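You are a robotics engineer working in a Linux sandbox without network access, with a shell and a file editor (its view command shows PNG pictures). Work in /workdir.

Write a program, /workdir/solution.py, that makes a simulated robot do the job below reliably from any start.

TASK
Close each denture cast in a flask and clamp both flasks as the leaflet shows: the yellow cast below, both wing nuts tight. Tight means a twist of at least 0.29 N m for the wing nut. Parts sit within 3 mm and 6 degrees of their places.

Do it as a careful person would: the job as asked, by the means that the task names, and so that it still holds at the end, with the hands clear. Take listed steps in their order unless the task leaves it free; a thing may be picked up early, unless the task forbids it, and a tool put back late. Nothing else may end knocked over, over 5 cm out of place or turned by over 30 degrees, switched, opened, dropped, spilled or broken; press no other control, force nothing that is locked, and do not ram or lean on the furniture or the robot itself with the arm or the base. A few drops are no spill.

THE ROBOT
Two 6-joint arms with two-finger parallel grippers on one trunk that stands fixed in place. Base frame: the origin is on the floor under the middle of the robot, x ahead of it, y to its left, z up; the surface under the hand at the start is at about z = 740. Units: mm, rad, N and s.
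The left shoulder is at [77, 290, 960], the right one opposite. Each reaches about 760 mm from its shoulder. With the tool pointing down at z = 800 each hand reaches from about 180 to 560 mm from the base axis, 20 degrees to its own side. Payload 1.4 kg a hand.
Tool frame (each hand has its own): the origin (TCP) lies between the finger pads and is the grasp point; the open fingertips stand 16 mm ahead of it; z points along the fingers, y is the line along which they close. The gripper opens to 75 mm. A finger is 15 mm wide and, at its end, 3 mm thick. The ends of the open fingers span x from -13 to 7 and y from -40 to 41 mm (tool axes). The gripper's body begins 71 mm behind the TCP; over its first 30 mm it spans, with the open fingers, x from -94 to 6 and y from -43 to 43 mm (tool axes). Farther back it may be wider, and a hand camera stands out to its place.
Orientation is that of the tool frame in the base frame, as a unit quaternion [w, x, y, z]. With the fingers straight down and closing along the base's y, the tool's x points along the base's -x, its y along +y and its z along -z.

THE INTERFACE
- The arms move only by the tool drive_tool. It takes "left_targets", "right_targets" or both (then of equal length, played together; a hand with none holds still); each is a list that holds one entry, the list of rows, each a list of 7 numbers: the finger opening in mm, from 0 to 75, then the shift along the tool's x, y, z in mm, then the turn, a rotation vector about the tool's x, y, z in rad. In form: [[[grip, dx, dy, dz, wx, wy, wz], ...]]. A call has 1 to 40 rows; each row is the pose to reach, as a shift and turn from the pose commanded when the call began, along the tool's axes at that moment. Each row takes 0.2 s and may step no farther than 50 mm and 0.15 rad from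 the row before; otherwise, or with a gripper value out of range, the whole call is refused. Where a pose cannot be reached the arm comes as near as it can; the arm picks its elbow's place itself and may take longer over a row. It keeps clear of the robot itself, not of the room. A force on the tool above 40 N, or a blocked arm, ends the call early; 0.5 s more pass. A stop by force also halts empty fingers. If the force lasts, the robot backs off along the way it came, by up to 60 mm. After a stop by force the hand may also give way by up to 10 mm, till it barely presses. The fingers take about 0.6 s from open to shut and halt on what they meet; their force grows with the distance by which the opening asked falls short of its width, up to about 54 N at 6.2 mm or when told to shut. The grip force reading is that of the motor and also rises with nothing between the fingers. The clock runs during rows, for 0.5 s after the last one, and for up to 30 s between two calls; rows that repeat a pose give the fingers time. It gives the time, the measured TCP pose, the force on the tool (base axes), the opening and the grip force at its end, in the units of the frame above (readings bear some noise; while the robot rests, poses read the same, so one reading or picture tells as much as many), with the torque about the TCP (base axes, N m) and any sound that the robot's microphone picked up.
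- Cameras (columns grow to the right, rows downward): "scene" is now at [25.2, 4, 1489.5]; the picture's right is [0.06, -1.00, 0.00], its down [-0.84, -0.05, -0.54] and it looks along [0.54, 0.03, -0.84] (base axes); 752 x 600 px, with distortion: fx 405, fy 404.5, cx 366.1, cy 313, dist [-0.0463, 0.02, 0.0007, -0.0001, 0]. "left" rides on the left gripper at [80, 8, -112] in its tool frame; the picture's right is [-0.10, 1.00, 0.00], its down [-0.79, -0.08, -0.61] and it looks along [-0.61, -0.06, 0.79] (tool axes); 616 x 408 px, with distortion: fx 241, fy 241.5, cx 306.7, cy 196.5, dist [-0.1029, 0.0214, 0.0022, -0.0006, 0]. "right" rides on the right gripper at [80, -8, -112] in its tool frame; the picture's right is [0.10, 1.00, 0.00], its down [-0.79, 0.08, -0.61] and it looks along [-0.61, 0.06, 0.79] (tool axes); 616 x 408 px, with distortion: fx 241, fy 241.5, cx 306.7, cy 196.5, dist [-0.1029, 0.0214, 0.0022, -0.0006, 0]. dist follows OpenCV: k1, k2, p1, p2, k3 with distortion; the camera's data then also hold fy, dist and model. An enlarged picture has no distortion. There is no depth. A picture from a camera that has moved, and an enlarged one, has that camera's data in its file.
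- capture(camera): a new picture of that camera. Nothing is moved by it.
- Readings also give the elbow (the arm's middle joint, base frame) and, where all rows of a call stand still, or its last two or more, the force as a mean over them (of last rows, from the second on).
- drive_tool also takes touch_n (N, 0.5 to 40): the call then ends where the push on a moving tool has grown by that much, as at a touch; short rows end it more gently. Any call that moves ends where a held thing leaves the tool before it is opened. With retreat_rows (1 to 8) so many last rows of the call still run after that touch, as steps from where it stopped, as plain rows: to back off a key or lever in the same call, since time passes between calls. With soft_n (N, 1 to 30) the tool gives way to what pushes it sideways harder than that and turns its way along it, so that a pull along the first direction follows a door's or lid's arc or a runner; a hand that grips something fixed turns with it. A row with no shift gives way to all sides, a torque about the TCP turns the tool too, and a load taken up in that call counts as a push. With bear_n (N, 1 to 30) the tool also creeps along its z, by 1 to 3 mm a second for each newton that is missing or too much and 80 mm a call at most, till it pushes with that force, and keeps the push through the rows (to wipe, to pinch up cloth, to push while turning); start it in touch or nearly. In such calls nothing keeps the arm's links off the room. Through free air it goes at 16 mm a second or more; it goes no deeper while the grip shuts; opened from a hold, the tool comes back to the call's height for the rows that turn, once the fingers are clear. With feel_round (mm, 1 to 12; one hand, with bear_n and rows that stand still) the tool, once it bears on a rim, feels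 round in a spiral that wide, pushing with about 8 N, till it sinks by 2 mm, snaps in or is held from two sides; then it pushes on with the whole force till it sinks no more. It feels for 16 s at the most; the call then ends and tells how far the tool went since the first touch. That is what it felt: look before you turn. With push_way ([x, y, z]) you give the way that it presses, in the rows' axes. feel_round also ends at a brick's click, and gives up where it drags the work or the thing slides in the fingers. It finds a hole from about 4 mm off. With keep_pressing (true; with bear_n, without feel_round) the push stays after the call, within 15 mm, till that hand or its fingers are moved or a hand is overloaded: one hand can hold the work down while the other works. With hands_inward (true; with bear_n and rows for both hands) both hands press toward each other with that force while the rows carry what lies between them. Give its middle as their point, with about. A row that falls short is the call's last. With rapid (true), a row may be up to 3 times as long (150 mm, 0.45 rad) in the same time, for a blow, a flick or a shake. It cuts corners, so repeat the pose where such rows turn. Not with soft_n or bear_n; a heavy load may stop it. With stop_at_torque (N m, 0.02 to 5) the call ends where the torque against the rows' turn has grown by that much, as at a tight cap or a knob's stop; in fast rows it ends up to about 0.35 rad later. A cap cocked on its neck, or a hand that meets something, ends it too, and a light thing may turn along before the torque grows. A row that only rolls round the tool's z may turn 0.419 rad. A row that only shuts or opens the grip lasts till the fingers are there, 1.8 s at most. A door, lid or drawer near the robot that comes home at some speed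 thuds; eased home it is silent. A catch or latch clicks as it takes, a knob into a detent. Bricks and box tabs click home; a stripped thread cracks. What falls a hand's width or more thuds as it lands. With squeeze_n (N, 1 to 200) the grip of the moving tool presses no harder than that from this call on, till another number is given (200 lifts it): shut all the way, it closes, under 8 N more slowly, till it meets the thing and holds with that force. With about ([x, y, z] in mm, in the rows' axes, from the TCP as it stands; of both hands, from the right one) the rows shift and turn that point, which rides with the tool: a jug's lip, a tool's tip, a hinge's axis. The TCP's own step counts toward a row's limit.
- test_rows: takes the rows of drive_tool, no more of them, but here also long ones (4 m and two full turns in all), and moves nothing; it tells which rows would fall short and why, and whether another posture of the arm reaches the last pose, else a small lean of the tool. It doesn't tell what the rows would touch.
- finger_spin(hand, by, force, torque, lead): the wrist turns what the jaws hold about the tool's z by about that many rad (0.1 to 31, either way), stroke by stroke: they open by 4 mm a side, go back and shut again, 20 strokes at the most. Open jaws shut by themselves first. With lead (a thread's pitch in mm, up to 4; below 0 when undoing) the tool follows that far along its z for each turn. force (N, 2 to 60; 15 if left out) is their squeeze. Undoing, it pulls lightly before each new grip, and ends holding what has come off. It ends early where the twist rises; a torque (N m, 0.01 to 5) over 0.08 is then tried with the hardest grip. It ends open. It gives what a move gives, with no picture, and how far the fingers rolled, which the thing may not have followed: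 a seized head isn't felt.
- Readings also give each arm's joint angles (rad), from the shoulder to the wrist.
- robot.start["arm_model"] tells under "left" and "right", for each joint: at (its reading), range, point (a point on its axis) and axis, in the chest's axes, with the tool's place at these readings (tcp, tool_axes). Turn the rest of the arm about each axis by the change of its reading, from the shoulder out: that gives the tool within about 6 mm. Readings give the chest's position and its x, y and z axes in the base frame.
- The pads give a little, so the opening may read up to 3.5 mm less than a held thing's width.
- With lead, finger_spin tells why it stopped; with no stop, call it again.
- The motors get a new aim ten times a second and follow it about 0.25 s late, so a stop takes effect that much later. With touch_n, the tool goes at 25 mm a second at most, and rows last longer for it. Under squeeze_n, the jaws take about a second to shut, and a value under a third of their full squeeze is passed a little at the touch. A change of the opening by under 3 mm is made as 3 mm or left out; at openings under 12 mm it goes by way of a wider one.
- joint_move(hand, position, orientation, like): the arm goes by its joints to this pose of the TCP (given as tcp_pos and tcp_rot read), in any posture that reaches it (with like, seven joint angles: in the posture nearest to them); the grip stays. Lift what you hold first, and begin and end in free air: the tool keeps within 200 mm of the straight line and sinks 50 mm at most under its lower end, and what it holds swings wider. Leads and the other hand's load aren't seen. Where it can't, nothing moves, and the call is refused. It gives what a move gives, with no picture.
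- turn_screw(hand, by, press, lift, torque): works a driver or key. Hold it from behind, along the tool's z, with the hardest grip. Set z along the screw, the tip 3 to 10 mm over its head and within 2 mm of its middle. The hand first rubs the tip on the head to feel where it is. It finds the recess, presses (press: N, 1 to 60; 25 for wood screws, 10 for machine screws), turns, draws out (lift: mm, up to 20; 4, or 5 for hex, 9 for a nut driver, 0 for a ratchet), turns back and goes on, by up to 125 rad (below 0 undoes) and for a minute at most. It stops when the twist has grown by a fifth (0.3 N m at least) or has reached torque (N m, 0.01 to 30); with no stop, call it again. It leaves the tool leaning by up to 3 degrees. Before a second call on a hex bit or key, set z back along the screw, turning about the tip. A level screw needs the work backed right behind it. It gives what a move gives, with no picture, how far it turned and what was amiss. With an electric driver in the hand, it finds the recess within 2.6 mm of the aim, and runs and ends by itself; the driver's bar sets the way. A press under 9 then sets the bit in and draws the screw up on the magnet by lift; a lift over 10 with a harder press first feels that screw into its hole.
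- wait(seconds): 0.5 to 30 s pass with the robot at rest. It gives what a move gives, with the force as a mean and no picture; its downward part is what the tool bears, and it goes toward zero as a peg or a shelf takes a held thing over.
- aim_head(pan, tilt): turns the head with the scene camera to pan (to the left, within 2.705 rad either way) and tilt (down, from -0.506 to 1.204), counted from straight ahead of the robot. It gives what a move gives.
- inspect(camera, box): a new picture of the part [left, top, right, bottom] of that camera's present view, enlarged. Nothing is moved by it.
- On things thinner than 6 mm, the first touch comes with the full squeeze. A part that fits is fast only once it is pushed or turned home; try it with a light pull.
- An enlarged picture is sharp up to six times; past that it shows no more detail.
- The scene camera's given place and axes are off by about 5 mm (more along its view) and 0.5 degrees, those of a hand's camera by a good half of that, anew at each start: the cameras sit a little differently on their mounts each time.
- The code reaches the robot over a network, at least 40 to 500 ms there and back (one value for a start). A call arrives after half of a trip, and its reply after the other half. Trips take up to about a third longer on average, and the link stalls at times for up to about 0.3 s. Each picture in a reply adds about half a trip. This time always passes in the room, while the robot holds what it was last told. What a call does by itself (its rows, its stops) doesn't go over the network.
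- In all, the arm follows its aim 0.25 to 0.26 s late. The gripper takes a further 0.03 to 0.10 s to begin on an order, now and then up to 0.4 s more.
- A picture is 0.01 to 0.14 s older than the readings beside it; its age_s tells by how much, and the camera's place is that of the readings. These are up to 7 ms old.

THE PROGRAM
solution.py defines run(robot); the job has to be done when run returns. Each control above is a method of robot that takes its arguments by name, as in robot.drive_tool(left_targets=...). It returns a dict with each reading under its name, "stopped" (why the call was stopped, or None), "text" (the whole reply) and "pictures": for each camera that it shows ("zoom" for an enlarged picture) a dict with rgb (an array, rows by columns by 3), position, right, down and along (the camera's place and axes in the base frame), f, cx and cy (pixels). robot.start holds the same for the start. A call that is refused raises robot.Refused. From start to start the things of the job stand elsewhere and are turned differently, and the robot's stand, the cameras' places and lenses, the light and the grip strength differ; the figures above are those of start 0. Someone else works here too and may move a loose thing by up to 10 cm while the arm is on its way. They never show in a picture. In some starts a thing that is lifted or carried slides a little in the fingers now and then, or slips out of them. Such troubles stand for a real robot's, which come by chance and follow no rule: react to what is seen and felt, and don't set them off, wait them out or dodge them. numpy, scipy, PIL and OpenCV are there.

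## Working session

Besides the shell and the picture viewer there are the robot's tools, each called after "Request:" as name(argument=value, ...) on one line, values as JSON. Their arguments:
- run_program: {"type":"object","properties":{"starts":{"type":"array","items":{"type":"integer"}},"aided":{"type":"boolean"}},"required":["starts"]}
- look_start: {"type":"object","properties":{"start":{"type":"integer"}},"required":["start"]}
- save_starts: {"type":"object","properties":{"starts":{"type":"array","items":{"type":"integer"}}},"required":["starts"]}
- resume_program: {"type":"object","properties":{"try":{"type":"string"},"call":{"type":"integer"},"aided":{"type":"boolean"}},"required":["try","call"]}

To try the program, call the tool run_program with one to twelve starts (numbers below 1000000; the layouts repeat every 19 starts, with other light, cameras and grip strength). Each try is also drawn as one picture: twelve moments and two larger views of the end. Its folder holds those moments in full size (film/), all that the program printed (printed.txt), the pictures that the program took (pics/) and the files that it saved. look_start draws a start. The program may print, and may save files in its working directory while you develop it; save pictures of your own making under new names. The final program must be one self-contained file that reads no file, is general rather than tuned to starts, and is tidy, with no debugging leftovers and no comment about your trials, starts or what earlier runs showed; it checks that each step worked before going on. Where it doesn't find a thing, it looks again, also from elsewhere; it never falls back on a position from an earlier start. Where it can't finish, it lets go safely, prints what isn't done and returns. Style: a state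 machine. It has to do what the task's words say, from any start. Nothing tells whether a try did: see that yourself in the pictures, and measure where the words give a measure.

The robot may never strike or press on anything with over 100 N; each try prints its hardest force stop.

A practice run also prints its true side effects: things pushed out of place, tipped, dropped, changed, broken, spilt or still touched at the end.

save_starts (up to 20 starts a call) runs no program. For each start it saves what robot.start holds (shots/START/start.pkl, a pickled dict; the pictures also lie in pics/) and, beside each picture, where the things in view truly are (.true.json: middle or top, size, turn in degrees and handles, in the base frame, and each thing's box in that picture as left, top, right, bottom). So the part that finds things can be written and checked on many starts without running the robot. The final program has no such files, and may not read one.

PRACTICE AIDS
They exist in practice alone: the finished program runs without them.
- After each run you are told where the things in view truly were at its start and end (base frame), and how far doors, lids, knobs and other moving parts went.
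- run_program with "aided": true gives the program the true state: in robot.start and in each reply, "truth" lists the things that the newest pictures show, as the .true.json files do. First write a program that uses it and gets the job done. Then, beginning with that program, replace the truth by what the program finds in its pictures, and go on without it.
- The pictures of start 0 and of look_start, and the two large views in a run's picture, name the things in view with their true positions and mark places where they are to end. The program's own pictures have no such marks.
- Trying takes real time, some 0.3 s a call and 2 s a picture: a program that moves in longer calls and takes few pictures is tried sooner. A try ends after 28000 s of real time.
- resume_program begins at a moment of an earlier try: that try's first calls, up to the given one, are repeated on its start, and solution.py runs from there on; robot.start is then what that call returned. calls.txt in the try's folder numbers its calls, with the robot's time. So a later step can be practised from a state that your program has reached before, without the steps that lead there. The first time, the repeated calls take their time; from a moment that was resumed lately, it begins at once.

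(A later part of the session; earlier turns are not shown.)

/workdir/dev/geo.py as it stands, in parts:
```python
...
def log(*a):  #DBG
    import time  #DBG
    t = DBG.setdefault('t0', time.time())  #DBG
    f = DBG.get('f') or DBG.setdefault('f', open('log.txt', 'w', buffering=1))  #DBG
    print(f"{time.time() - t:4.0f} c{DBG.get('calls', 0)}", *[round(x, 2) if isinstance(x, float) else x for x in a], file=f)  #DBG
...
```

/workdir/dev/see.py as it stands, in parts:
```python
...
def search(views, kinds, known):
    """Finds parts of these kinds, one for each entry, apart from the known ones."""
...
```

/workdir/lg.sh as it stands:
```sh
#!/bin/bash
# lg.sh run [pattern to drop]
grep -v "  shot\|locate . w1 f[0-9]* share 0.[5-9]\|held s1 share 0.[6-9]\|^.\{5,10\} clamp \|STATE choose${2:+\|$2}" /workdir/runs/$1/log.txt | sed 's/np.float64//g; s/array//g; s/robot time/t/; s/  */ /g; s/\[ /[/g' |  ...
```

```bash
cd /workdir; for s in 39 40 41 42 43 44 47 48 49 50 51 52; do echo "== $s $(tail -1 runs/033_start$s/log.txt | cut -c1-12)"; grep "TROUBLE" runs/033_start$s/log.txt | head -12 | cut -c1-150; done; grep -A14 BUG runs/033_start49/log.txt | head -30
```

```text
== 39 2604 c856   
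 161 c49 TROUBLE Trouble('the bottom is not where it was')
 190 c64 TROUBLE Stopped('stopped in row 6 (left hand): the held thing left the tool; the commanded pose is now the measured one')
== 40 2882 c845   
 365 c118 TROUBLE Trouble('the yellow cast is not where it was')
== 41 1071 c467 ST
1011 c418 TROUBLE Stopped('stopped in row 6 (right hand): the held thing left the tool; the commanded pose is now the measured one')
== 42 2797 c795   
 454 c149 TROUBLE Trouble('the ring has been moved')
== 43 1067 c446 ST
 971 c409 TROUBLE Trouble('the spring has been moved')
== 44 2951 c811   
 198 c56 TROUBLE Stopped('stopped in row 16 (left hand): the held thing left the tool; the commanded pose is now the measured one')
 475 c165 TROUBLE Trouble('the lid is not where it was')
 627 c227 TROUBLE Trouble('the bottom sits badly')
== 47 3132 c2024  
  76 c10 TROUBLE Trouble('the plate has been moved')
 248 c88 TROUBLE Trouble('the yellow cast is not well in the hand')
 279 c106 TROUBLE Trouble('the yellow cast is not well in the hand')
 298 c116 TROUBLE Trouble('the yellow cast is not where it was')
 333 c135 TROUBLE Trouble('the yellow cast is not well in the hand')
 365 c152 TROUBLE Trouble('the yellow cast is not well in the hand')
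 394 c169 TROUBLE Trouble('the yellow cast is not well in the hand')
== 48 4500 c2139  
 672 c272 TROUBLE Trouble('the blue cast is not well in the hand')
2033 c730 TROUBLE Trouble('the nut or its seat does not show')
2056 c741 TROUBLE Trouble('the nut or its seat does not show')
2076 c747 TROUBLE Trouble('the nut or its seat does not show')
2141 c776 TROUBLE Trouble('the nut or its seat does not show')
2169 c786 TROUBLE Trouble('the nut or its seat does not show')
2183 c790 TROUBLE Trouble('the nut or its seat does not show')
2234 c812 TROUBLE Trouble('the nut or its seat does not show')
2243 c817 TROUBLE Trouble('the nut or its seat does not show')
2254 c823 TROUBLE Trouble('the nut or its seat does not show')
== 49 1385 c529   
1231 c448 TROUBLE Trouble('the nut is not where it was')
1267 c464 TROUBLE ZeroDivisionError('integer division or modulo by zero')
1270 c466 TROUBLE ZeroDivisionError('integer division or modulo by zero')
1274 c468 TROUBLE ZeroDivisionError('integer division or modulo by zero')
1278 c470 TROUBLE ZeroDivisionError('integer division or modulo by zero')
1281 c472 TROUBLE ZeroDivisionError('integer division or modulo by zero')
1284 c474 TROUBLE ZeroDivisionError('integer division or modulo by zero')
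1288 c476 TROUBLE ZeroDivisionError('integer division or modulo by zero')
1292 c478 TROUBLE ZeroDivisionError('integer division or modulo by zero')
1295 c480 TROUBLE ZeroDivisionError('integer division or modulo by zero')
1299 c482 TROUBLE ZeroDivisionError('integer division or modulo by zero')
1302 c484 TROUBLE ZeroDivisionError('integer division or modulo by zero')
== 50 2866 c822   
 601 c212 TROUBLE Trouble('the blue cast is not where it was')
== 51 1171 c544 ST
 576 c255 TROUBLE Trouble('the fingers did not get round the ring')
 910 c423 TROUBLE Trouble('the bottom sits badly')
1145 c533 TROUBLE Trouble('the ring sits badly')
== 52 1629 c622   
1496 c555 TROUBLE ZeroDivisionError('integer division or modulo by zero')
1500 c557 TROUBLE ZeroDivisionError('integer division or modulo by zero')
1504 c559 TROUBLE ZeroDivisionError('integer division or modulo by zero')
1508 c561 TROUBLE ZeroDivisionError('integer division or modulo by zero')
1511 c563 TROUBLE ZeroDivisionError('integer division or modulo by zero')
1515 c565 TROUBLE ZeroDivisionError('integer division or modulo by zero')
1519 c567 TROUBLE ZeroDivisionError('integer division or modulo by zero')
1522 c569 TROUBLE ZeroDivisionError('integer division or modulo by zero')
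1527 c571 TROUBLE ZeroDivisionError('integer division or modulo by zero')
1530 c573 TROUBLE ZeroDivisionError('integer division or modulo by zero')
1534 c575 TROUBLE ZeroDivisionError('integer division or modulo by zero')
1538 c577 TROUBLE ZeroDivisionError('integer division or modulo by zero')
1267 c464 BUG Traceback (most recent call last):
  File "solution.py", line 2278, in run
    state = state()
  File "solution.py", line 2349, in set_down
    self.hands.set_down(self.move)
    ~~~~~~~~~~~~~~~~~~~^^^^^^^^^^^
  File "solution.py", line 1948, in set_down
    self.eyes.look_around(arm)
    ~~~~~~~~~~~~~~~~~~~~~^^^^^
  File "solution.py", line 1405, in look_around
    found = self.locate(arm, view, near, [body for body in near if body in bench.loose])
  File "solution.py", line 1385, in locate
    sweep(pairs, camera, info, scene, 1200, 240)
    ~~~~~^^^^^^^^^^^^^^^^^^^^^^^^^^^^^^^^^^^^^^^
  File "solution.py", line 621, in sweep
--
1270 c466 BUG Traceback (most recent call last):
  File "solution.py", line 2278, in run
    state = state()
  File "solution.py", line 2349, in set_down
    self.hands.set_down(self.move)
    ~~~~~~~~~~~~~~~~~~~^^^^^^^^^^^
  File "solution.py", line 1948, in set_down
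    self.eyes.look_around(arm)
    ~~~~~~~~~~~~~~~~~~~~~^^^^^
  File "solution.py", line 1405, in look_around
    found = self.locate(arm, view, near, [body for body in near if body in bench.loose])
  File "solution.py", line 1385, in locate
    sweep(pairs, camera, info, scene, 1200, 240)
    ~~~~~^^^^^^^^^^^^^^^^^^^^^^^^^^^^^^^^^^^^^^^
```

```bash
cd /workdir; ./lg.sh 033_start41 | awk '$2=="c380"{p=1} p' | head -70
```

```text
 912 c380 locate l w1 f711 share 0.43 seen 356 [0.1 -0.0 0.1 0.0 -0.0 -0.0]
 912 c380 line up [-0.1 0.5 -1.2 -2.6 -1.3 0.0] step [0.0 0.0 0.0 0.0 0.0 0.0]
 923 c382 sink 41.52 27.2 [-1.8 -2.3 14.3 0.5 0.4 -0.2] [1.3 -0.2 0.9]
 928 c383 sink 14.33 13.93 [-2.0 -3.0 0.4 0.3 -0.1 -0.3] [1.8 -1.8 7.9]
 928 c383 lowered [2.0 3.0 -0.4 -0.3 0.1 -0.0] [1.8 -1.8 7.9]
 930 c384 locate l w1 f688 share 0.39 seen 335 [1.0 2.6 0.4 0.2 -0.2 0.1]
 930 c384 locate l w3 f688 share 0.44 seen 335 [0.9 2.5 1.2 0.3 -0.3 0.0]
 930 c384 held s1 share 0.45 seen 51 [1.0 0.1 1.0 0.3 -0.2 0.1]
 930 c384 seen [-0.3 -0.8 -0.0 -0.6 -0.0 0.0] ('TRUE', 'green spring', [338.0, 34.0, 897.0], -110.0, 0, [882.0, 912.0])
 930 c384 STATE leave t 681.4
 938 c387 f l n7 [6.4 -4.1 -2.1 -1.5 0.0 -10.2] mm [2.6 0.7 2.1] None [-0.4 0.7 0.0]
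 938 c387 STATE check t 686.1
 939 c388 locate l w1 f608 share 0.49 seen 430 [-0.4 -1.2 -0.2 -0.1 0.1 0.0]
 939 c388 judge s1.2 share 0.52 seen 63 [-0.7 -0.5 0.7 0.2 -0.7 -0.0]
 939 c388 SITS spring [0.4 -0.4 -0.7 -0.9 0.7 -0.0] [340.8 38.3 882.4] ('TRUE', 'green spring', [338.0, 34.0, 897.0], -110.0, 0, [882.0, 912.0])
 941 c388 MOVE ('spring', 'left', (4.5), 'p', 0, ([348.0, 251.0]), ([270.0, 130.0]))
 941 c388 STATE take t 686.1
 948 c390 f l n23 [1.1 1.5 -3.5 -1.9 0.2 -2.2] mm [1.6 0.1 0.1] None [-0.4 0.2 0.4]
 951 c392 f l n8 [1.2 1.8 1.1 -0.2 -1.8 -1.9] mm [-0.7 0.3 -0.7] None [-0.1 -0.4 0.2]
 953 c394 f l n7 [-0.8 1.0 1.4 1.6 -1.7 3.0] mm [-1.3 -0.4 -0.4] None [-0.2 0.2 -0.1]
 953 c394 at grasp [1.2 -0.7 0.4 0.1 0.2 -0.1]
 955 c395 gripped spring 19.0 of 20.6 force 24.7
 958 c396 f l n6 [4.6 2.0 -8.5 -3.3 0.0 -3.5] mm [4.1 0.7 0.6] spring [1.6 -0.4 -0.6]
 959 c397 held s1 share 0.54 seen 51 [1.0 -0.0 0.7 -0.9 -0.7 0.0]
 959 c397 STATE set_down t 704.7
 966 c398 f l n16 [-1.8 -4.0 0.9 -3.5 0.2 -4.4] mm [0.5 -0.8 0.8] spring [-0.4 -0.3 -0.6]
 971 c400 f l n8 [6.4 -11.1 0.0 24.2 -5.4 -0.7] mm [-2.5 2.3 3.2] spring [-1.1 0.4 3.4]
 975 c403 f l n7 [2.3 -5.9 -4.4 -5.5 2.7 -9.0] mm [3.7 -0.9 2.1] None [-0.3 0.1 -0.1]
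 979 c404 MOVE ('spring', 'right', (1.9), 'p', 10, ([267.0, 133.0]), True)
 979 c404 STATE take t 716.4
 985 c405 f l n19 [-3.1 -8.8 -3.1 -2.4 12.1 5.0] mm [-0.6 1.0 3.0] None [-0.4 -0.3 0.5]
 993 c407 f r n33 [-4.7 -5.7 15.3 -10.1 6.5 -2.8] mm [0.5 -1.5 -1.2] None [1.5 0.5 -0.5]
 996 c409 f r n8 [-2.0 2.9 -9.7 7.0 2.3 -2.2] mm [0.8 0.6 1.0] None [1.1 1.6 -0.3]
 999 c411 f r n7 [-1.3 1.7 3.6 -0.1 3.1 4.3] mm [-0.3 -1.5 -1.6] None [-1.3 -2.1 0.6]
1000 c412 f r n1 [0.2 0.2 -11.7 -1.5 0.1 0.0] mm [1.7 3.8 2.7] None [1.5 0.7 0.0]
1001 c413 f r n1 [0.3 -0.0 -0.3 2.3 -0.6 1.0] mm [-0.2 -0.4 0.1] None [-0.7 -1.5 -0.4]
1001 c413 at grasp [0.4 0.0 -0.2 -0.2 0.2 -0.1]
1002 c414 gripped spring 20.1 of 20.6 force 21.8
1005 c415 f r n6 [0.4 20.5 4.8 -6.4 0.3 4.9] mm [-1.3 -3.1 -10.5] spring [-1.2 -2.3 -1.8]
1006 c416 held s1 share 0.59 seen 59 [0.3 0.0 -0.7 -0.2 -0.1 -0.0]
1006 c416 STATE put_on t 746.8
1011 c417 STOPPED time: 750.5
left_tcp_pos: [169.5, 547.0, 1023.4]
left_tcp_rot: [0.125, -0.54, 0.828, 0.087]
left_ft_force: [0.4, 0.1, 0.2]
left_wrist_torque: [-0.02, 0.02, 0.02]
left_opening: 41.0
left_finger_force: 0.1
left_joint angles: [-1.147, -0.106, 0.0, 1.745, 1.197, 1.583, 0.007]
left_elbow: [56.9, 292.1, 1222.0]
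right_tcp_pos: [213.5, 89.3, 913.9]
right_tcp_rot: [0.084, -0.549, 0.83, 0.044]
right_ft_forc
1011 c418 TROUBLE Stopped('stopped in row 6 (right hand): the held thing left the tool; the commanded pose is now the measured one')
1011 c418 STATE recover t 751.3
1013 c420 STATE survey t 753.0
1019 c422 f r n33 [3.3 4.7 -3.5 -5.1 -2.0 -2.1] mm [1.5 -1.8 -0.1] None [0.9 -0.6 0.3]
1024 c425 survey missing ['spring']
1030 c431 survey missing ['spring']
1036 c437 survey missing ['spring']
1036 c437 MOVE None
1036 c437 RAKE None
1036 c437 STATE survey t 768.8
1041 c440 survey missing ['spring']
1047 c446 survey missing ['spring']
1054 c452 survey missing ['spring']
1054 c452 MOVE None
1054 c452 RAKE None
1054 c452 STATE survey t 776.8
1058 c455 survey missing ['spring']
```

View /workdir/runs/033_start41/film.png

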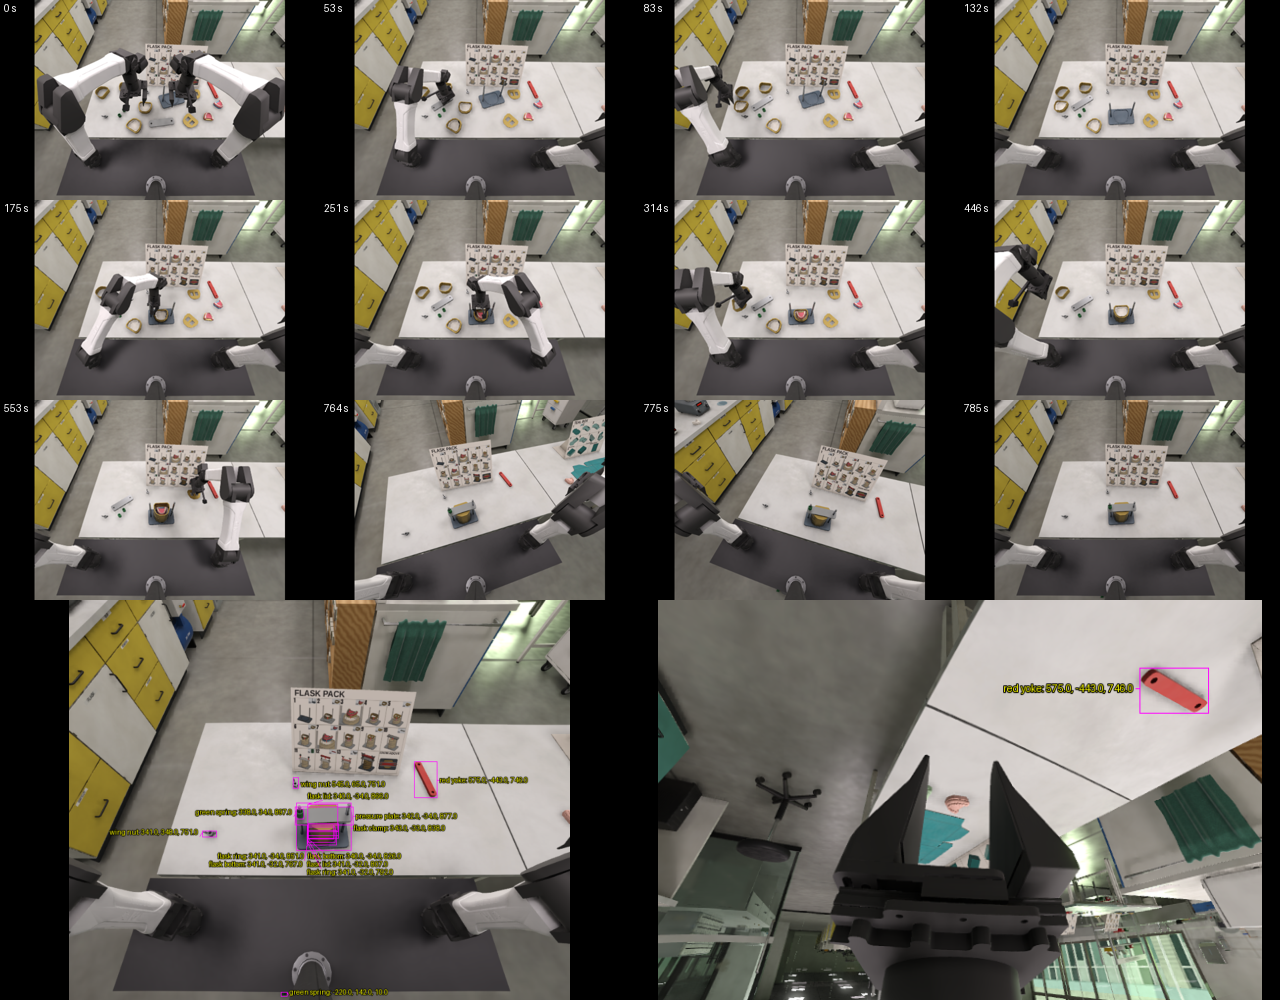

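```bash
cd /workdir; ./lg.sh 033_start47 " f [lr] " | awk '$2=="c70"||$2=="c71"||$2=="c72"||$2=="c73"||$2=="c74"||$2=="c75"{p=1} p' | head -60; ./lg.sh 033_start47 " f [lr] " | tail -40 | head -30
```

```text
 216 c70 seen [0.8 -1.3 -1.2 -0.6 -1.3 -0.1] ('TRUE', 'flask bottom', [352.0, -25.0, 768.0], 91.0, 1, [754.0, 783.0])
 216 c70 STATE leave t 153.1
 220 c73 STATE check t 157.6
 221 c74 judge s1.2 share 0.83 seen 300 [0.1 -0.5 -0.4 -0.6 -0.9 0.0]
 221 c74 SITS bottom [0.7 -0.8 -0.8 -0.1 -0.4 -0.1] [346.3 -25.0 754.5] ('TRUE', 'flask bottom', [352.0, -25.0, 767.0], 91.0, 0, [754.0, 781.0])
 221 c74 MOVE ('yellow cast', 'right', (3.6), 'p', -10, ([449.0, -444.0]), True)
 221 c74 STATE take t 157.6
 235 c80 at grasp [-0.2 0.8 0.9 -0.1 -0.1 0.3]
 237 c81 gripped yellow cast 60.4 of 61 force 22.9
 240 c83 held s1 share 0.47 seen 159 [-0.2 0.2 -0.1 -0.1 -0.2 -0.1]
 240 c83 held s2.5 share 0.48 seen 159 [-0.2 0.2 -0.0 -0.3 -0.1 -0.1]
 240 c83 held s5 share 0.47 seen 159 [-0.2 0.2 -0.1 -0.3 -0.2 -0.1]
 248 c88 TROUBLE Trouble('the yellow cast is not well in the hand')
 248 c88 STATE recover t 186.6
 248 c88 STATE survey t 186.6
 255 c92 survey missing []
 256 c92 MOVE ('yellow cast', 'right', (4.6), 'p', -10, ([449.0, -444.0]), True)
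 256 c92 STATE take t 192.4
 267 c98 at grasp [0.4 0.7 -1.2 -0.4 0.1 -0.0]
 269 c99 gripped yellow cast 60.4 of 61 force 22.4
 272 c101 held s1 share 0.47 seen 161 [-0.3 0.0 0.0 -0.2 -0.0 0.3]
 272 c101 held s2.5 share 0.47 seen 161 [-0.3 0.0 0.0 -0.2 -0.1 0.3]
 272 c101 held s5 share 0.47 seen 161 [-0.3 0.0 -0.0 -0.1 -0.2 0.3]
 279 c106 TROUBLE Trouble('the yellow cast is not well in the hand')
 279 c106 STATE recover t 216.5
 279 c106 STATE survey t 216.5
 287 c110 survey missing []
 287 c110 MOVE ('yellow cast', 'right', (5.2), 'p', 0, ([451.0, -445.0]), ([450.0, -440.0]))
 287 c110 STATE take t 222.3
 297 c115 locate r w1 f674 share 0.01 seen 213 [-0.1 0.2 -0.0 -0.0 0.0 0.0]
 297 c115 locate r w3 f674 share 0.01 seen 214 [-0.4 0.3 -0.1 0.0 0.0 -0.0]
 297 c115 locate r w9 f674 share 0.01 seen 207 [-5.2 -4.5 -2.5 0.4 -0.0 -0.3]
 298 c116 TROUBLE Trouble('the yellow cast is not where it was')
 298 c116 STATE recover t 233.0
 300 c117 STATE survey t 236.3
 309 c122 survey missing []
 309 c122 MOVE ('yellow cast', 'right', (3.3), 'p', 0, ([506.0, -462.0]), True)
 309 c122 STATE take t 242.5
 320 c127 at grasp [-0.3 0.5 0.2 -0.0 0.1 0.1]
 322 c128 gripped yellow cast 60.4 of 61 force 22.9
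 325 c130 held s1 share 0.50 seen 150 [-0.4 0.2 -0.8 -0.1 -1.3 0.1]
 325 c130 held s2.5 share 0.49 seen 151 [-0.4 0.1 -1.1 0.0 -1.6 0.2]
 326 c130 held s5 share 0.49 seen 151 [-0.4 0.1 -1.1 0.1 -1.7 0.3]
 333 c135 TROUBLE Trouble('the yellow cast is not well in the hand')
 333 c135 STATE recover t 265.8
 333 c135 STATE survey t 265.8
 342 c139 survey missing []
 342 c139 MOVE ('yellow cast', 'right', (4.3), 'p', 0, ([506.0, -462.0]), True)
 342 c139 STATE take t 271.6
 353 c144 at grasp [-0.4 1.0 -0.5 -0.1 0.1 0.1]
 354 c145 gripped yellow cast 60.4 of 61 force 22.4
 357 c147 held s1 share 0.48 seen 151 [-0.6 0.1 0.0 -0.1 -1.1 0.2]
 357 c147 held s2.5 share 0.48 seen 151 [-0.7 0.2 -0.1 -0.1 -1.4 0.2]
 358 c147 held s5 share 0.48 seen 152 [-0.7 0.1 -0.1 0.1 -1.5 0.3]
 365 c152 TROUBLE Trouble('the yellow cast is not well in the hand')
 365 c152 STATE recover t 294.9
 365 c152 STATE survey t 294.9
 373 c156 survey missing []
 373 c156 MOVE ('yellow cast', 'right', (5.4), 'p', 0, ([507.0, -463.0]), True)
 373 c156 STATE take t 300.9
3001 c1932 STATE take t 2714.7
3008 c1937 at grasp [0.0 -0.1 -0.2 -0.0 -0.0 0.1]
3009 c1938 gripped yellow cast 60.5 of 61 force 24.4
3012 c1940 STATE set_down t 2726.4
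3022 c1947 MOVE ('yellow cast', 'right', (5.2), 'p', 0, ([481.0, -441.0]), ([480.0, -440.0]))
3022 c1947 STATE take t 2735.2
3028 c1952 at grasp [-1.1 -0.4 0.5 -0.1 -0.0 0.1]
3029 c1953 gripped yellow cast 60.5 of 61 force 23.7
3032 c1955 STATE set_down t 2746.8
3042 c1962 MOVE ('yellow cast', 'right', (5.2), 'p', 0, ([480.0, -440.0]), ([480.0, -440.0]))
3042 c1962 STATE take t 2755.6
3048 c1967 at grasp [0.4 0.7 0.2 -0.2 -0.1 0.2]
3049 c1968 gripped yellow cast 60.5 of 61 force 23.8
3053 c1970 STATE set_down t 2767.3
3064 c1977 MOVE ('yellow cast', 'right', (5.2), 'p', 0, ([480.0, -441.0]), ([480.0, -440.0]))
3064 c1977 STATE take t 2776.1
3070 c1982 at grasp [-0.0 -0.9 -0.7 0.3 -0.2 0.2]
3072 c1983 gripped yellow cast 60.5 of 61 force 24.1
3075 c1985 STATE set_down t 2787.7
3085 c1992 MOVE ('yellow cast', 'right', (5.2), 'p', 0, ([479.0, -440.0]), ([480.0, -440.0]))
3085 c1992 STATE take t 2796.4
3092 c1997 at grasp [-0.3 -0.0 0.6 -0.2 0.2 -0.1]
3093 c1998 gripped yellow cast 60.5 of 61 force 23.9
3096 c2000 STATE set_down t 2808.0
3106 c2007 MOVE ('yellow cast', 'right', (5.2), 'p', 0, ([479.0, -441.0]), ([480.0, -440.0]))
3106 c2007 STATE take t 2816.8
3113 c2012 at grasp [-0.5 0.6 -0.0 -0.1 -0.0 0.1]
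3114 c2013 gripped yellow cast 60.5 of 61 force 23.9
3117 c2015 STATE set_down t 2828.5
3127 c2022 MOVE ('yellow cast', 'right', (5.2), 'p', 0, ([480.0, -440.0]), ([480.0, -440.0]))
```

```bash
cd /workdir; grep -n "shot" runs/033_start47/log.txt | sed -n 25,50p | tr '\n' ' '; cat dev/v.py
```

```text
105: 207 c64   shot 25 held 109: 209 c66   shot 26 at 111: 209 c66   shot 27 held 115: 211 c68   shot 28 at 117: 211 c68   shot 29 held 121: 215 c70   shot 30 at 123: 216 c70   shot 31 held 129: 221 c74   shot 32 at 131: 221 c74   shot 33 judge 140: 231 c77   shot 34 around 143: 234 c79   shot 35 at 151: 240 c83   shot 36 unheld 155: 248 c88   shot 37 around 160: 255 c92   shot 38 survey 161: 255 c92   shot 39 survey 162: 255 c92   shot 40 survey 170: 262 c94   shot 41 around 173: 265 c96   shot 42 at 182: 272 c101   shot 43 unheld 186: 279 c106   shot 44 around 191: 287 c110   shot 45 survey 192: 287 c110   shot 46 survey 193: 287 c110   shot 47 survey 201: 294 c113   shot 48 around 206: 297 c115   shot 49 at 208: 298 c116   shot 50 around # v.py run n1 n2 ... : overlay shots
from see import *
from dbg import draw,sheet
import pickle,sys
def loadshot(run,n):
    jpg,f,c,T,bs,truth=pickle.load(open(f'/workdir/runs/{run}/s{int(n):03d}.pkl','rb'))
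    v=View.__new__(View);v.rgb=cv2.imdecode(jpg,1).astype(np.float32);v.f,v.centre=f,c;v.size=np.array(v.rgb.shape[1::-1]);v.camera=Frame(T);v.bench=np.array(BENCH);v.pyramid={}
    B=[Body(k,T,FINGERS[1 if s else -1] if k=='finger' else PALM if k=='palm' else None) for k,T,s in bs]
    return v,B,truth
if __name__=='__main__':
    run=sys.argv[1];ims=[]
    for n in sys.argv[2:]:
        raw=n.endswith('r');v,B,_=loadshot(run,n.rstrip('r'))
        im=draw(v,[] if raw else [b for b in B if b.kind!='palm'],2,False,B);cv2.putText(im,n,(5,40),0,1.5,(255,0,0),3);ims.append(im)
    k=len(ims);cols=1 if k==1 else 2 if k<=4 else 3
    sheet(ims,cols,*((1100,800) if k==1 else (640,460) if k<=4 else (460,340)))
```

```bash
cd /workdir; cat > st.py <<'P'
import re,sys,glob,collections,numpy as np
R=collections.defaultdict(list)
for f in sorted(glob.glob(f'runs/{sys.argv[1]}_*/log.txt')):
    kind=None;st=None
    for l in open(f):
        m=re.search(r"MOVE \('([a-z ]+)'",l)
        if m: kind=m[1]
        m=re.search(r"STATE (\w+)",l)
        if m: st=m[1]
        m=re.search(r"(held|judge) s(1|1.2) share ([\d.]+)",l)
        if m: R[(m[1],kind,st)].append(float(m[3]))
        m=re.search(r"locate . w1 f(\d+) share ([\d.]+)",l)
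        if m: R[('locate'+('Z' if int(m[1])>300 else ''),kind,st)].append(float(m[2]))
for k in sorted(R,key=str): 
    if len(R[k])>3: print(*k,len(R[k]),np.percentile(R[k],[0,5,25,50,90]).round(2))
P
python3 st.py 033
```

```text
held blue cast put_on 43 [0.6  0.65 0.74 0.77 0.79]
held blue cast take 18 [0.49 0.53 0.62 0.69 0.73]
held bottom put_on 125 [0.62 0.66 0.76 0.78 0.86]
held bottom take 46 [0.32 0.49 0.71 0.77 0.85]
held lid put_on 113 [0.67 0.76 0.78 0.8  0.85]
held lid take 28 [0.64 0.71 0.8  0.86 0.9 ]
held nut put_on 65 [0.48 0.52 0.56 0.6  0.68]
held nut take 112 [0.43 0.61 0.65 0.65 0.78]
held plate put_on 47 [0.55 0.56 0.64 0.69 0.77]
held plate take 22 [0.57 0.65 0.69 0.72 0.8 ]
held ring put_on 124 [0.68 0.72 0.78 0.82 0.87]
held ring take 30 [0.28 0.32 0.78 0.86 0.92]
held spring put_on 66 [0.41 0.45 0.56 0.61 0.73]
held spring take 25 [0.41 0.43 0.49 0.56 0.65]
held yellow cast put_on 79 [0.64 0.67 0.77 0.79 0.81]
held yellow cast take 142 [0.47 0.63 0.68 0.7  0.72]
held yoke put_on 52 [0.76 0.78 0.82 0.84 0.85]
held yoke take 11 [0.81 0.82 0.84 0.87 0.91]
judge blue cast check 11 [0.67 0.7  0.74 0.76 0.79]
judge bottom check 25 [0.24 0.72 0.78 0.81 0.86]
judge lid check 21 [0.79 0.83 0.85 0.85 0.88]
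judge nut wind 164 [0.36 0.51 0.65 0.71 0.81]
judge plate check 10 [0.82 0.83 0.88 0.92 0.94]
judge ring check 23 [0.23 0.31 0.76 0.81 0.88]
judge spring check 20 [0.36 0.42 0.53 0.63 0.77]
judge yellow cast check 11 [0.73 0.74 0.76 0.77 0.82]
judge yoke check 8 [0.77 0.78 0.81 0.82 0.83]
locate blue cast put_on 11 [0.72 0.77 0.85 0.9  0.93]
locate blue cast set_down 12 [0.79 0.81 0.85 0.87 0.93]
locate blue cast take 21 [0.57 0.78 0.84 0.87 0.9 ]
locate bottom pull 6 [0.75 0.76 0.8  0.84 0.86]
locate bottom put_on 25 [0.63 0.69 0.77 0.86 0.9 ]
locate bottom set_down 38 [0.71 0.76 0.81 0.85 0.9 ]
locate bottom take 48 [0.53 0.76 0.83 0.86 0.91]
locate lid put_on 21 [0.68 0.72 0.81 0.86 0.9 ]
locate lid set_down 14 [0.76 0.79 0.84 0.9  0.95]
locate lid take 30 [0.57 0.77 0.81 0.86 0.91]
locate nut pull 4 [0.66 0.66 0.68 0.7  0.76]
locate nut put_on 20 [0.57 0.57 0.59 0.68 0.84]
locate nut set_down 196 [0.65 0.74 0.76 0.77 0.81]
locate nut take 114 [0.4  0.69 0.75 0.76 0.84]
locate nut wind 10 [0.65 0.65 0.65 0.68 0.72]
locate plate pull 12 [0.75 0.77 0.79 0.8  0.84]
locate plate put_on 10 [0.64 0.64 0.74 0.78 0.87]
locate plate set_down 24 [0.74 0.78 0.81 0.82 0.87]
locate plate take 23 [0.67 0.68 0.73 0.79 0.89]
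locate ring put_on 22 [0.73 0.74 0.75 0.76 0.84]
locate ring set_down 16 [0.5  0.61 0.8  0.85 0.9 ]
locate ring take 32 [0.66 0.71 0.78 0.85 0.92]
locate spring put_on 18 [0.48 0.62 0.75 0.81 0.88]
locate spring rake 5 [0.98 0.98 0.98 0.98 0.99]
locate spring set_down 12 [0.73 0.75 0.8  0.83 0.94]
locate spring take 26 [0.67 0.7  0.76 0.82 0.92]
locate yellow cast put_on 11 [0.71 0.76 0.83 0.85 0.87]
locate yellow cast set_down 252 [0.72 0.76 0.77 0.8  0.82]
locate yellow cast take 151 [0.46 0.75 0.81 0.82 0.83]
locate yoke put_on 8 [0.68 0.69 0.74 0.75 0.8 ]
locate yoke set_down 6 [0.54 0.57 0.68 0.85 0.94]
locate yoke take 11 [0.66 0.7  0.83 0.92 0.99]
locateZ blue cast check 11 [0.65 0.68 0.74 0.75 0.76]
locateZ blue cast put_on 43 [0.65 0.7  0.74 0.77 0.8 ]
locateZ blue cast take 19 [0.   0.52 0.72 0.78 0.81]
locateZ bottom check 25 [0.32 0.51 0.62 0.71 0.76]
locateZ bottom put_on 125 [0.41 0.43 0.6  0.69 0.8 ]
locateZ bottom take 47 [0.   0.67 0.74 0.79 0.84]
locateZ lid check 21 [0.44 0.44 0.53 0.57 0.61]
locateZ lid put_on 113 [0.28 0.4  0.53 0.57 0.65]
locateZ lid take 29 [0.02 0.6  0.72 0.74 0.77]
locateZ nut put_on 65 [0.34 0.36 0.44 0.53 0.76]
locateZ nut take 113 [0.31 0.57 0.61 0.7  0.76]
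locateZ nut wind 163 [0.45 0.52 0.58 0.61 0.68]
locateZ plate check 10 [0.71 0.71 0.72 0.74 0.78]
locateZ plate put_on 47 [0.52 0.62 0.83 0.88 0.94]
locateZ plate take 22 [0.44 0.54 0.67 0.75 0.85]
locateZ ring check 23 [0.55 0.56 0.6  0.68 0.72]
locateZ ring put_on 124 [0.48 0.55 0.63 0.66 0.71]
locateZ ring take 31 [0.64 0.66 0.78 0.8  0.85]
locateZ spring check 20 [0.49 0.57 0.67 0.69 0.83]
locateZ spring put_on 66 [0.39 0.44 0.62 0.7  0.83]
locateZ spring take 25 [0.52 0.53 0.64 0.68 0.73]
locateZ yellow cast check 11 [0.65 0.66 0.66 0.7  0.71]
locateZ yellow cast put_on 79 [0.58 0.63 0.66 0.69 0.75]
locateZ yellow cast take 144 [0.   0.71 0.8  0.81 0.83]
locateZ yoke check 8 [0.74 0.75 0.8  0.8  0.85]
locateZ yoke put_on 52 [0.65 0.69 0.78 0.8  0.87]
locateZ yoke take 11 [0.8  0.84 0.9  0.93 0.94]
```

```bash
cd /workdir; ./lg.sh 033_start48 " f [lr] " | awk '$2~/^c7[12]/&&length($2)==4{p=1} p' | head -50
```

```text
1989 c714 MOVE ('nut', 'right', (1.3), 'p', 0, ([451.0, -172.0]), True)
1989 c714 STATE take t 1331.3
2011 c723 at grasp [-0.9 0.5 0.6 0.0 0.2 0.3]
2012 c724 gripped nut 18.7 of 20 force 60.2
2015 c726 STATE put_on t 1360.8
2033 c730 locate r w1 f669 share 0.45 seen 424 [0.5 0.8 -0.1 -0.1 -0.0 0.0]
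2033 c730 held s1 share 0.49 seen 67 [-0.1 0.1 0.2 0.1 -0.2 -0.1]
2033 c730 held s2.5 share 0.48 seen 67 [-0.2 0.1 0.3 0.4 -0.3 0.1]
2033 c730 held s5 share 0.49 seen 65 [-0.1 0.0 0.3 0.2 1.2 -0.4]
2033 c730 TROUBLE Trouble('the nut or its seat does not show')
2033 c730 STATE recover t 1373.1
2033 c730 STATE put_on t 1373.1
2039 c733 locate r w1 f669 share 0.45 seen 413 [-0.0 0.2 -0.1 -0.0 0.0 0.0]
2039 c733 held s1 share 0.53 seen 66 [0.0 0.0 0.1 0.2 0.0 -0.1]
2039 c733 line up [-1.0 -0.4 -4.9 1.2 -1.3 -0.0] step [0.0 13.1 0.0 0.0 2.1 -16.8]
2042 c735 locate r w1 f674 share 0.43 seen 394 [0.1 0.4 -0.1 -0.0 -0.0 0.0]
2042 c735 held s1 share 0.57 seen 67 [-0.1 0.0 0.0 0.1 -0.2 0.1]
2042 c735 line up [0.1 -0.8 -0.9 0.9 -1.5 0.0] step [0.0 0.0 0.0 0.0 -3.5 -8.8]
2045 c737 locate r w1 f674 share 0.43 seen 398 [-0.2 0.2 -0.1 -0.0 0.0 0.0]
2045 c737 line up [0.5 -0.5 -0.9 0.9 -1.3 -0.0] step [0.0 0.0 0.0 0.0 -3.7 0.0]
2048 c739 locate r w1 f679 share 0.43 seen 389 [-0.2 -0.0 -0.1 -0.0 0.0 0.0]
2048 c739 held s1 share 0.59 seen 67 [-0.0 -0.0 0.0 -0.0 0.0 -0.1]
2048 c739 line up [0.2 -0.5 -0.8 1.0 -1.2 0.0] step [0.0 0.0 0.0 0.0 0.0 0.0]
2054 c740 lowered [0.7 -0.9 1.5 1.4 -1.8 0.0] [-0.2 -1.2 4.5]
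2055 c741 locate r w1 f689 share 0.35 seen 358 [0.2 0.2 0.1 0.0 -0.0 0.0]
2056 c741 locate r w3 f689 share 0.36 seen 358 [0.2 0.1 0.2 0.0 -0.1 0.0]
2056 c741 locate r w9 f689 share 0.27 seen 363 [-0.0 1.8 0.5 0.1 -0.2 0.0]
2056 c741 TROUBLE Trouble('the nut or its seat does not show')
2056 c741 STATE recover t 1384.4
2066 c742 STATE put_on t 1387.5
2072 c745 locate r w1 f666 share 0.46 seen 429 [0.3 -0.3 -0.3 -0.1 -0.0 -0.0]
2072 c745 held s1 share 0.52 seen 67 [0.1 -0.1 0.3 0.1 0.1 0.5]
2072 c745 line up [0.8 2.0 -8.1 1.6 -1.5 -0.0] step [0.0 21.4 0.0 -7.6 5.0 0.0]
2075 c747 locate r w1 f685 share 0.37 seen 373 [-0.2 0.0 -0.0 -0.0 -0.0 0.0]
2075 c747 locate r w3 f685 share 0.38 seen 374 [-0.4 0.3 -0.1 -0.1 -0.1 0.0]
2076 c747 locate r w9 f685 share 0.39 seen 373 [-0.7 0.5 -0.3 -0.1 -0.2 0.1]
2076 c747 TROUBLE Trouble('the nut or its seat does not show')
2076 c747 STATE recover t 1391.9
2079 c748 STATE put_aside t 1394.6
2079 c748 STATE set_down t 1394.6
2100 c757 MOVE ('nut', 'right', (2.2), 'p', 0, ([358.0, -171.0]), True)
2100 c757 STATE take t 1411.3
2107 c762 at grasp [0.2 0.5 1.1 0.0 0.2 -0.1]
2109 c763 gripped nut 18.7 of 20 force 60.1
2112 c765 STATE put_on t 1423.9
2128 c770 locate r w1 f665 share 0.45 seen 409 [-0.3 1.7 -0.6 -0.1 0.1 0.2]
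2128 c770 held s1 share 0.54 seen 60 [-0.0 0.1 0.2 0.2 0.3 -0.2]
2128 c770 line up [1.4 -1.8 -5.0 1.5 -1.2 -0.0] step [0.0 15.1 0.0 0.0 -12.0 -3.6]
2130 c772 locate r w1 f670 share 0.44 seen 402 [0.3 -0.2 -0.0 -0.0 -0.0 -0.0]
2130 c772 held s1 share 0.56 seen 61 [-0.1 -0.0 0.0 0.1 -0.3 -0.1]
```

```bash
cd /workdir; grep -n "shot" runs/033_start48/log.txt | grep " c74[17] \| c730 "; cd dev; n=$(grep "shot" ../runs/033_start48/log.txt | grep " c741 " | awk '{print $4}' | head -1); python3 v.py 033_start48 $n ${n}r
```

```text
1303:2033 c730   shot 309 at
1307:2033 c730   shot 310 unheld
1341:2056 c741   shot 320 at
1343:2056 c741   shot 321 held
1360:2076 c747   shot 325 at
1362:2076 c747   shot 326 held
```

View /workdir/m1.png

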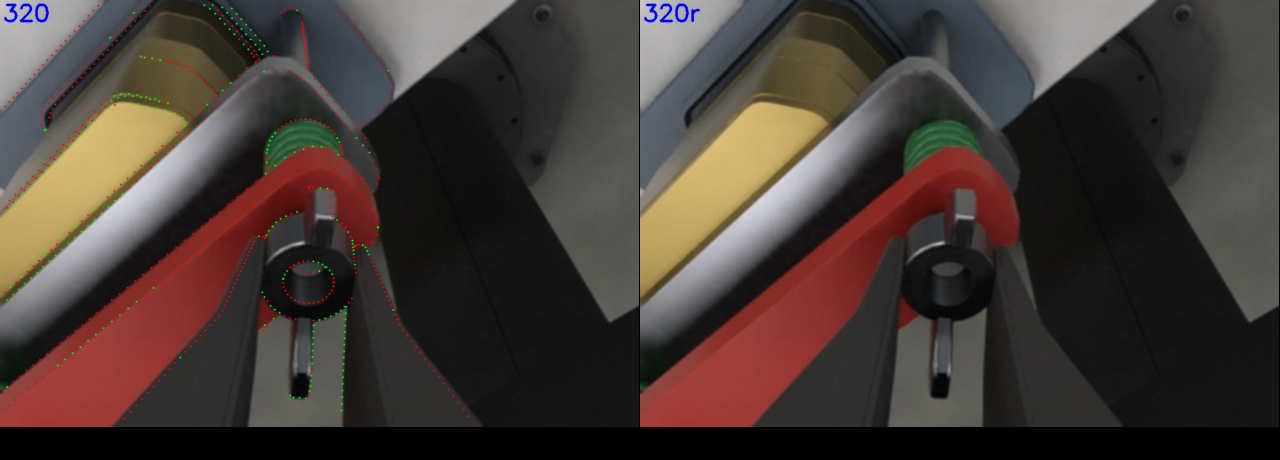

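```bash
cd /workdir; ./lg.sh 033_start43 " f [lr] " | awk '$2=="c396"||$2=="c397"||$2=="c398"||$2=="c399"||$2=="c400"||$2=="c401"||$2=="c402"{p=1} p' | head -50; grep "RAKE\|MOVE" runs/033_start43/log.txt | sed 's/np.float64//g; s/array//g;s/  */ /g' | tail -22
```

```text
 929 c397 sink 52.45 22.63 [-1.1 -0.1 29.8 -0.3 0.5 -0.1] [0.7 -0.3 -4.0]
 935 c398 sink 29.82 22.07 [-0.9 -0.1 7.7 -0.1 0.1 -0.5] [1.0 -0.4 -4.2]
 940 c399 sink 7.75 8.54 [-0.3 0.2 -0.8 -0.2 -0.0 -0.6] [2.0 2.5 3.3]
 940 c399 lowered [0.3 -0.2 0.8 0.2 0.0 0.6] [2.0 2.5 3.3]
 944 c401 overlook [0.2 0.3 -0.0 0.0 0.0 0.1] ((0.6196754356477696), (347.0786662926932)) ((0.6189349839536147), (110.35385188694946))
 945 c401 seen [0.6 0.8 -0.5 -0.4 0.1 0.5] ('TRUE', 'pressure plate', [353.0, -9.0, 877.0], 86.0, 0, [872.0, 882.0])
 945 c401 STATE leave t 722.6
 953 c404 STATE check t 728.7
 954 c405 judge s1.2 share 0.92 seen 100 [0.1 0.1 0.0 -0.0 0.0 0.1]
 954 c405 SITS plate [0.5 0.7 -0.5 -0.4 0.1 0.4] [353.5 -1.8 872.4] ('TRUE', 'pressure plate', [353.0, -9.0, 877.0], 86.0, 0, [872.0, 882.0])
 957 c405 MOVE ('spring', 'left', (1.6), 'p', 0, ([454.0, 159.0]), True)
 957 c405 STATE take t 728.7
 971 c409 TROUBLE Trouble('the spring has been moved')
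 971 c409 STATE recover t 745.8
 971 c409 STATE survey t 745.8
 979 c413 survey missing []
 983 c413 MOVE ('spring', 'left', (1.6), 'p', 0, ([437.0, 240.0]), True)
 983 c413 STATE take t 751.5
 995 c419 at grasp [0.4 -0.4 0.5 -0.1 -0.1 0.2]
 996 c420 gripped spring 19.0 of 20.6 force 25.7
1000 c422 held s1 share 0.52 seen 54 [0.8 0.0 0.5 -0.3 0.5 0.0]
1000 c422 STATE put_on t 770.2
1017 c426 line up [0.7 -1.6 -4.7 -1.0 -1.0 -0.0] step [0.0 13.1 0.0 0.0 0.0 35.1]
1020 c428 line up [-0.2 -0.3 1.4 -0.8 -0.6 0.0] step [0.0 0.0 0.0 0.0 0.0 0.0]
1032 c430 sink 53.95 27.97 [-2.4 -2.3 26.0 0.6 1.1 1.7] [0.4 0.0 0.2]
1037 c431 sink 25.97 23.78 [-2.9 -3.7 2.2 0.7 0.5 1.7] [-0.2 0.8 1.3]
1037 c431 lowered [2.9 3.7 -2.2 -0.7 -0.5 -0.0] [-0.2 0.8 1.3]
1038 c432 held s1 share 0.42 seen 52 [1.0 0.3 0.3 0.3 0.8 -0.0]
1038 c432 seen [2.9 1.7 -2.9 -0.1 -1.0 0.0] ('TRUE', 'green spring', [356.0, 59.0, 899.0], -173.0, 1, [883.0, 914.0])
1038 c432 STATE leave t 786.9
1046 c435 STATE check t 791.7
1047 c436 judge s1.2 share 0.77 seen 65 [0.2 -0.1 0.2 -0.5 -0.3 0.0]
1047 c436 SITS spring [2.7 1.8 -3.1 0.5 -0.7 -0.0] [354.8 65.2 884.8] ('TRUE', 'green spring', [356.0, 59.0, 897.0], -175.0, 0, [882.0, 912.0])
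1047 c436 MOVE None
1047 c436 RAKE None
1047 c436 STATE survey t 791.7
1056 c440 survey missing []
1057 c440 MOVE None
1057 c440 RAKE None
1057 c440 STATE survey t 798.8
1061 c443 survey missing []
1061 c443 MOVE None
1062 c443 RAKE None
1062 c443 STATE survey t 798.8
1066 c446 survey missing []
1066 c446 MOVE None
1067 c446 RAKE None
1067 c446 STATE give_up t 798.8
1067 c446 STATE finish t 798.8
take: the spring has been moved
 314 c118 MOVE ('yellow cast', 'right', (2.7), 'p', 0, ([ 356.0, -374.0]), True)
 375 c141 MOVE ('ring', 'left', (1.3), 'p', 0, ([379.0, 195.0]), True)
 439 c168 MOVE ('lid', 'right', (0.4), 'p', 0, ([ 490.0, -281.0]), True)
 518 c204 MOVE ('bottom', 'left', (2.8), 'p', 0, ([457.0, 362.0]), ([450.0, 370.0]))
 554 c221 MOVE ('bottom', 'left', (0.5), 'p', 0, ([450.0, 370.0]), True)
 599 c242 MOVE ('blue cast', 'right', (5.1), 'p', 0, ([ 481.0, -445.0]), ([ 480.0, -440.0]))
 635 c261 MOVE ('blue cast', 'right', (2.8), 'p', 0, ([ 479.0, -441.0]), True)
 688 c284 MOVE ('ring', 'left', (4.7), 'p', 38, ([674.0, 298.0]), ([480.0, 310.0]))
 725 c300 MOVE ('ring', 'left', (0.9), 'p', 0, ([483.0, 311.0]), True)
 789 c334 MOVE ('lid', 'right', (2.7), 'p', 0, ([ 337.0, -248.0]), ([ 390.0, -260.0]))
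 823 c351 MOVE ('lid', 'right', (0.4), 'p', 0, ([ 389.0, -261.0]), True)
 881 c378 MOVE ('plate', 'right', (3.5), 'p', 10, ([ 359.0, -498.0]), True)
 957 c405 MOVE ('spring', 'left', (1.6), 'p', 0, ([454.0, 159.0]), True)
 983 c413 MOVE ('spring', 'left', (1.6), 'p', 0, ([437.0, 240.0]), True)
1047 c436 MOVE None
1047 c436 RAKE None
1057 c440 MOVE None
1057 c440 RAKE None
1061 c443 MOVE None
1062 c443 RAKE None
1066 c446 MOVE None
1067 c446 RAKE None
```

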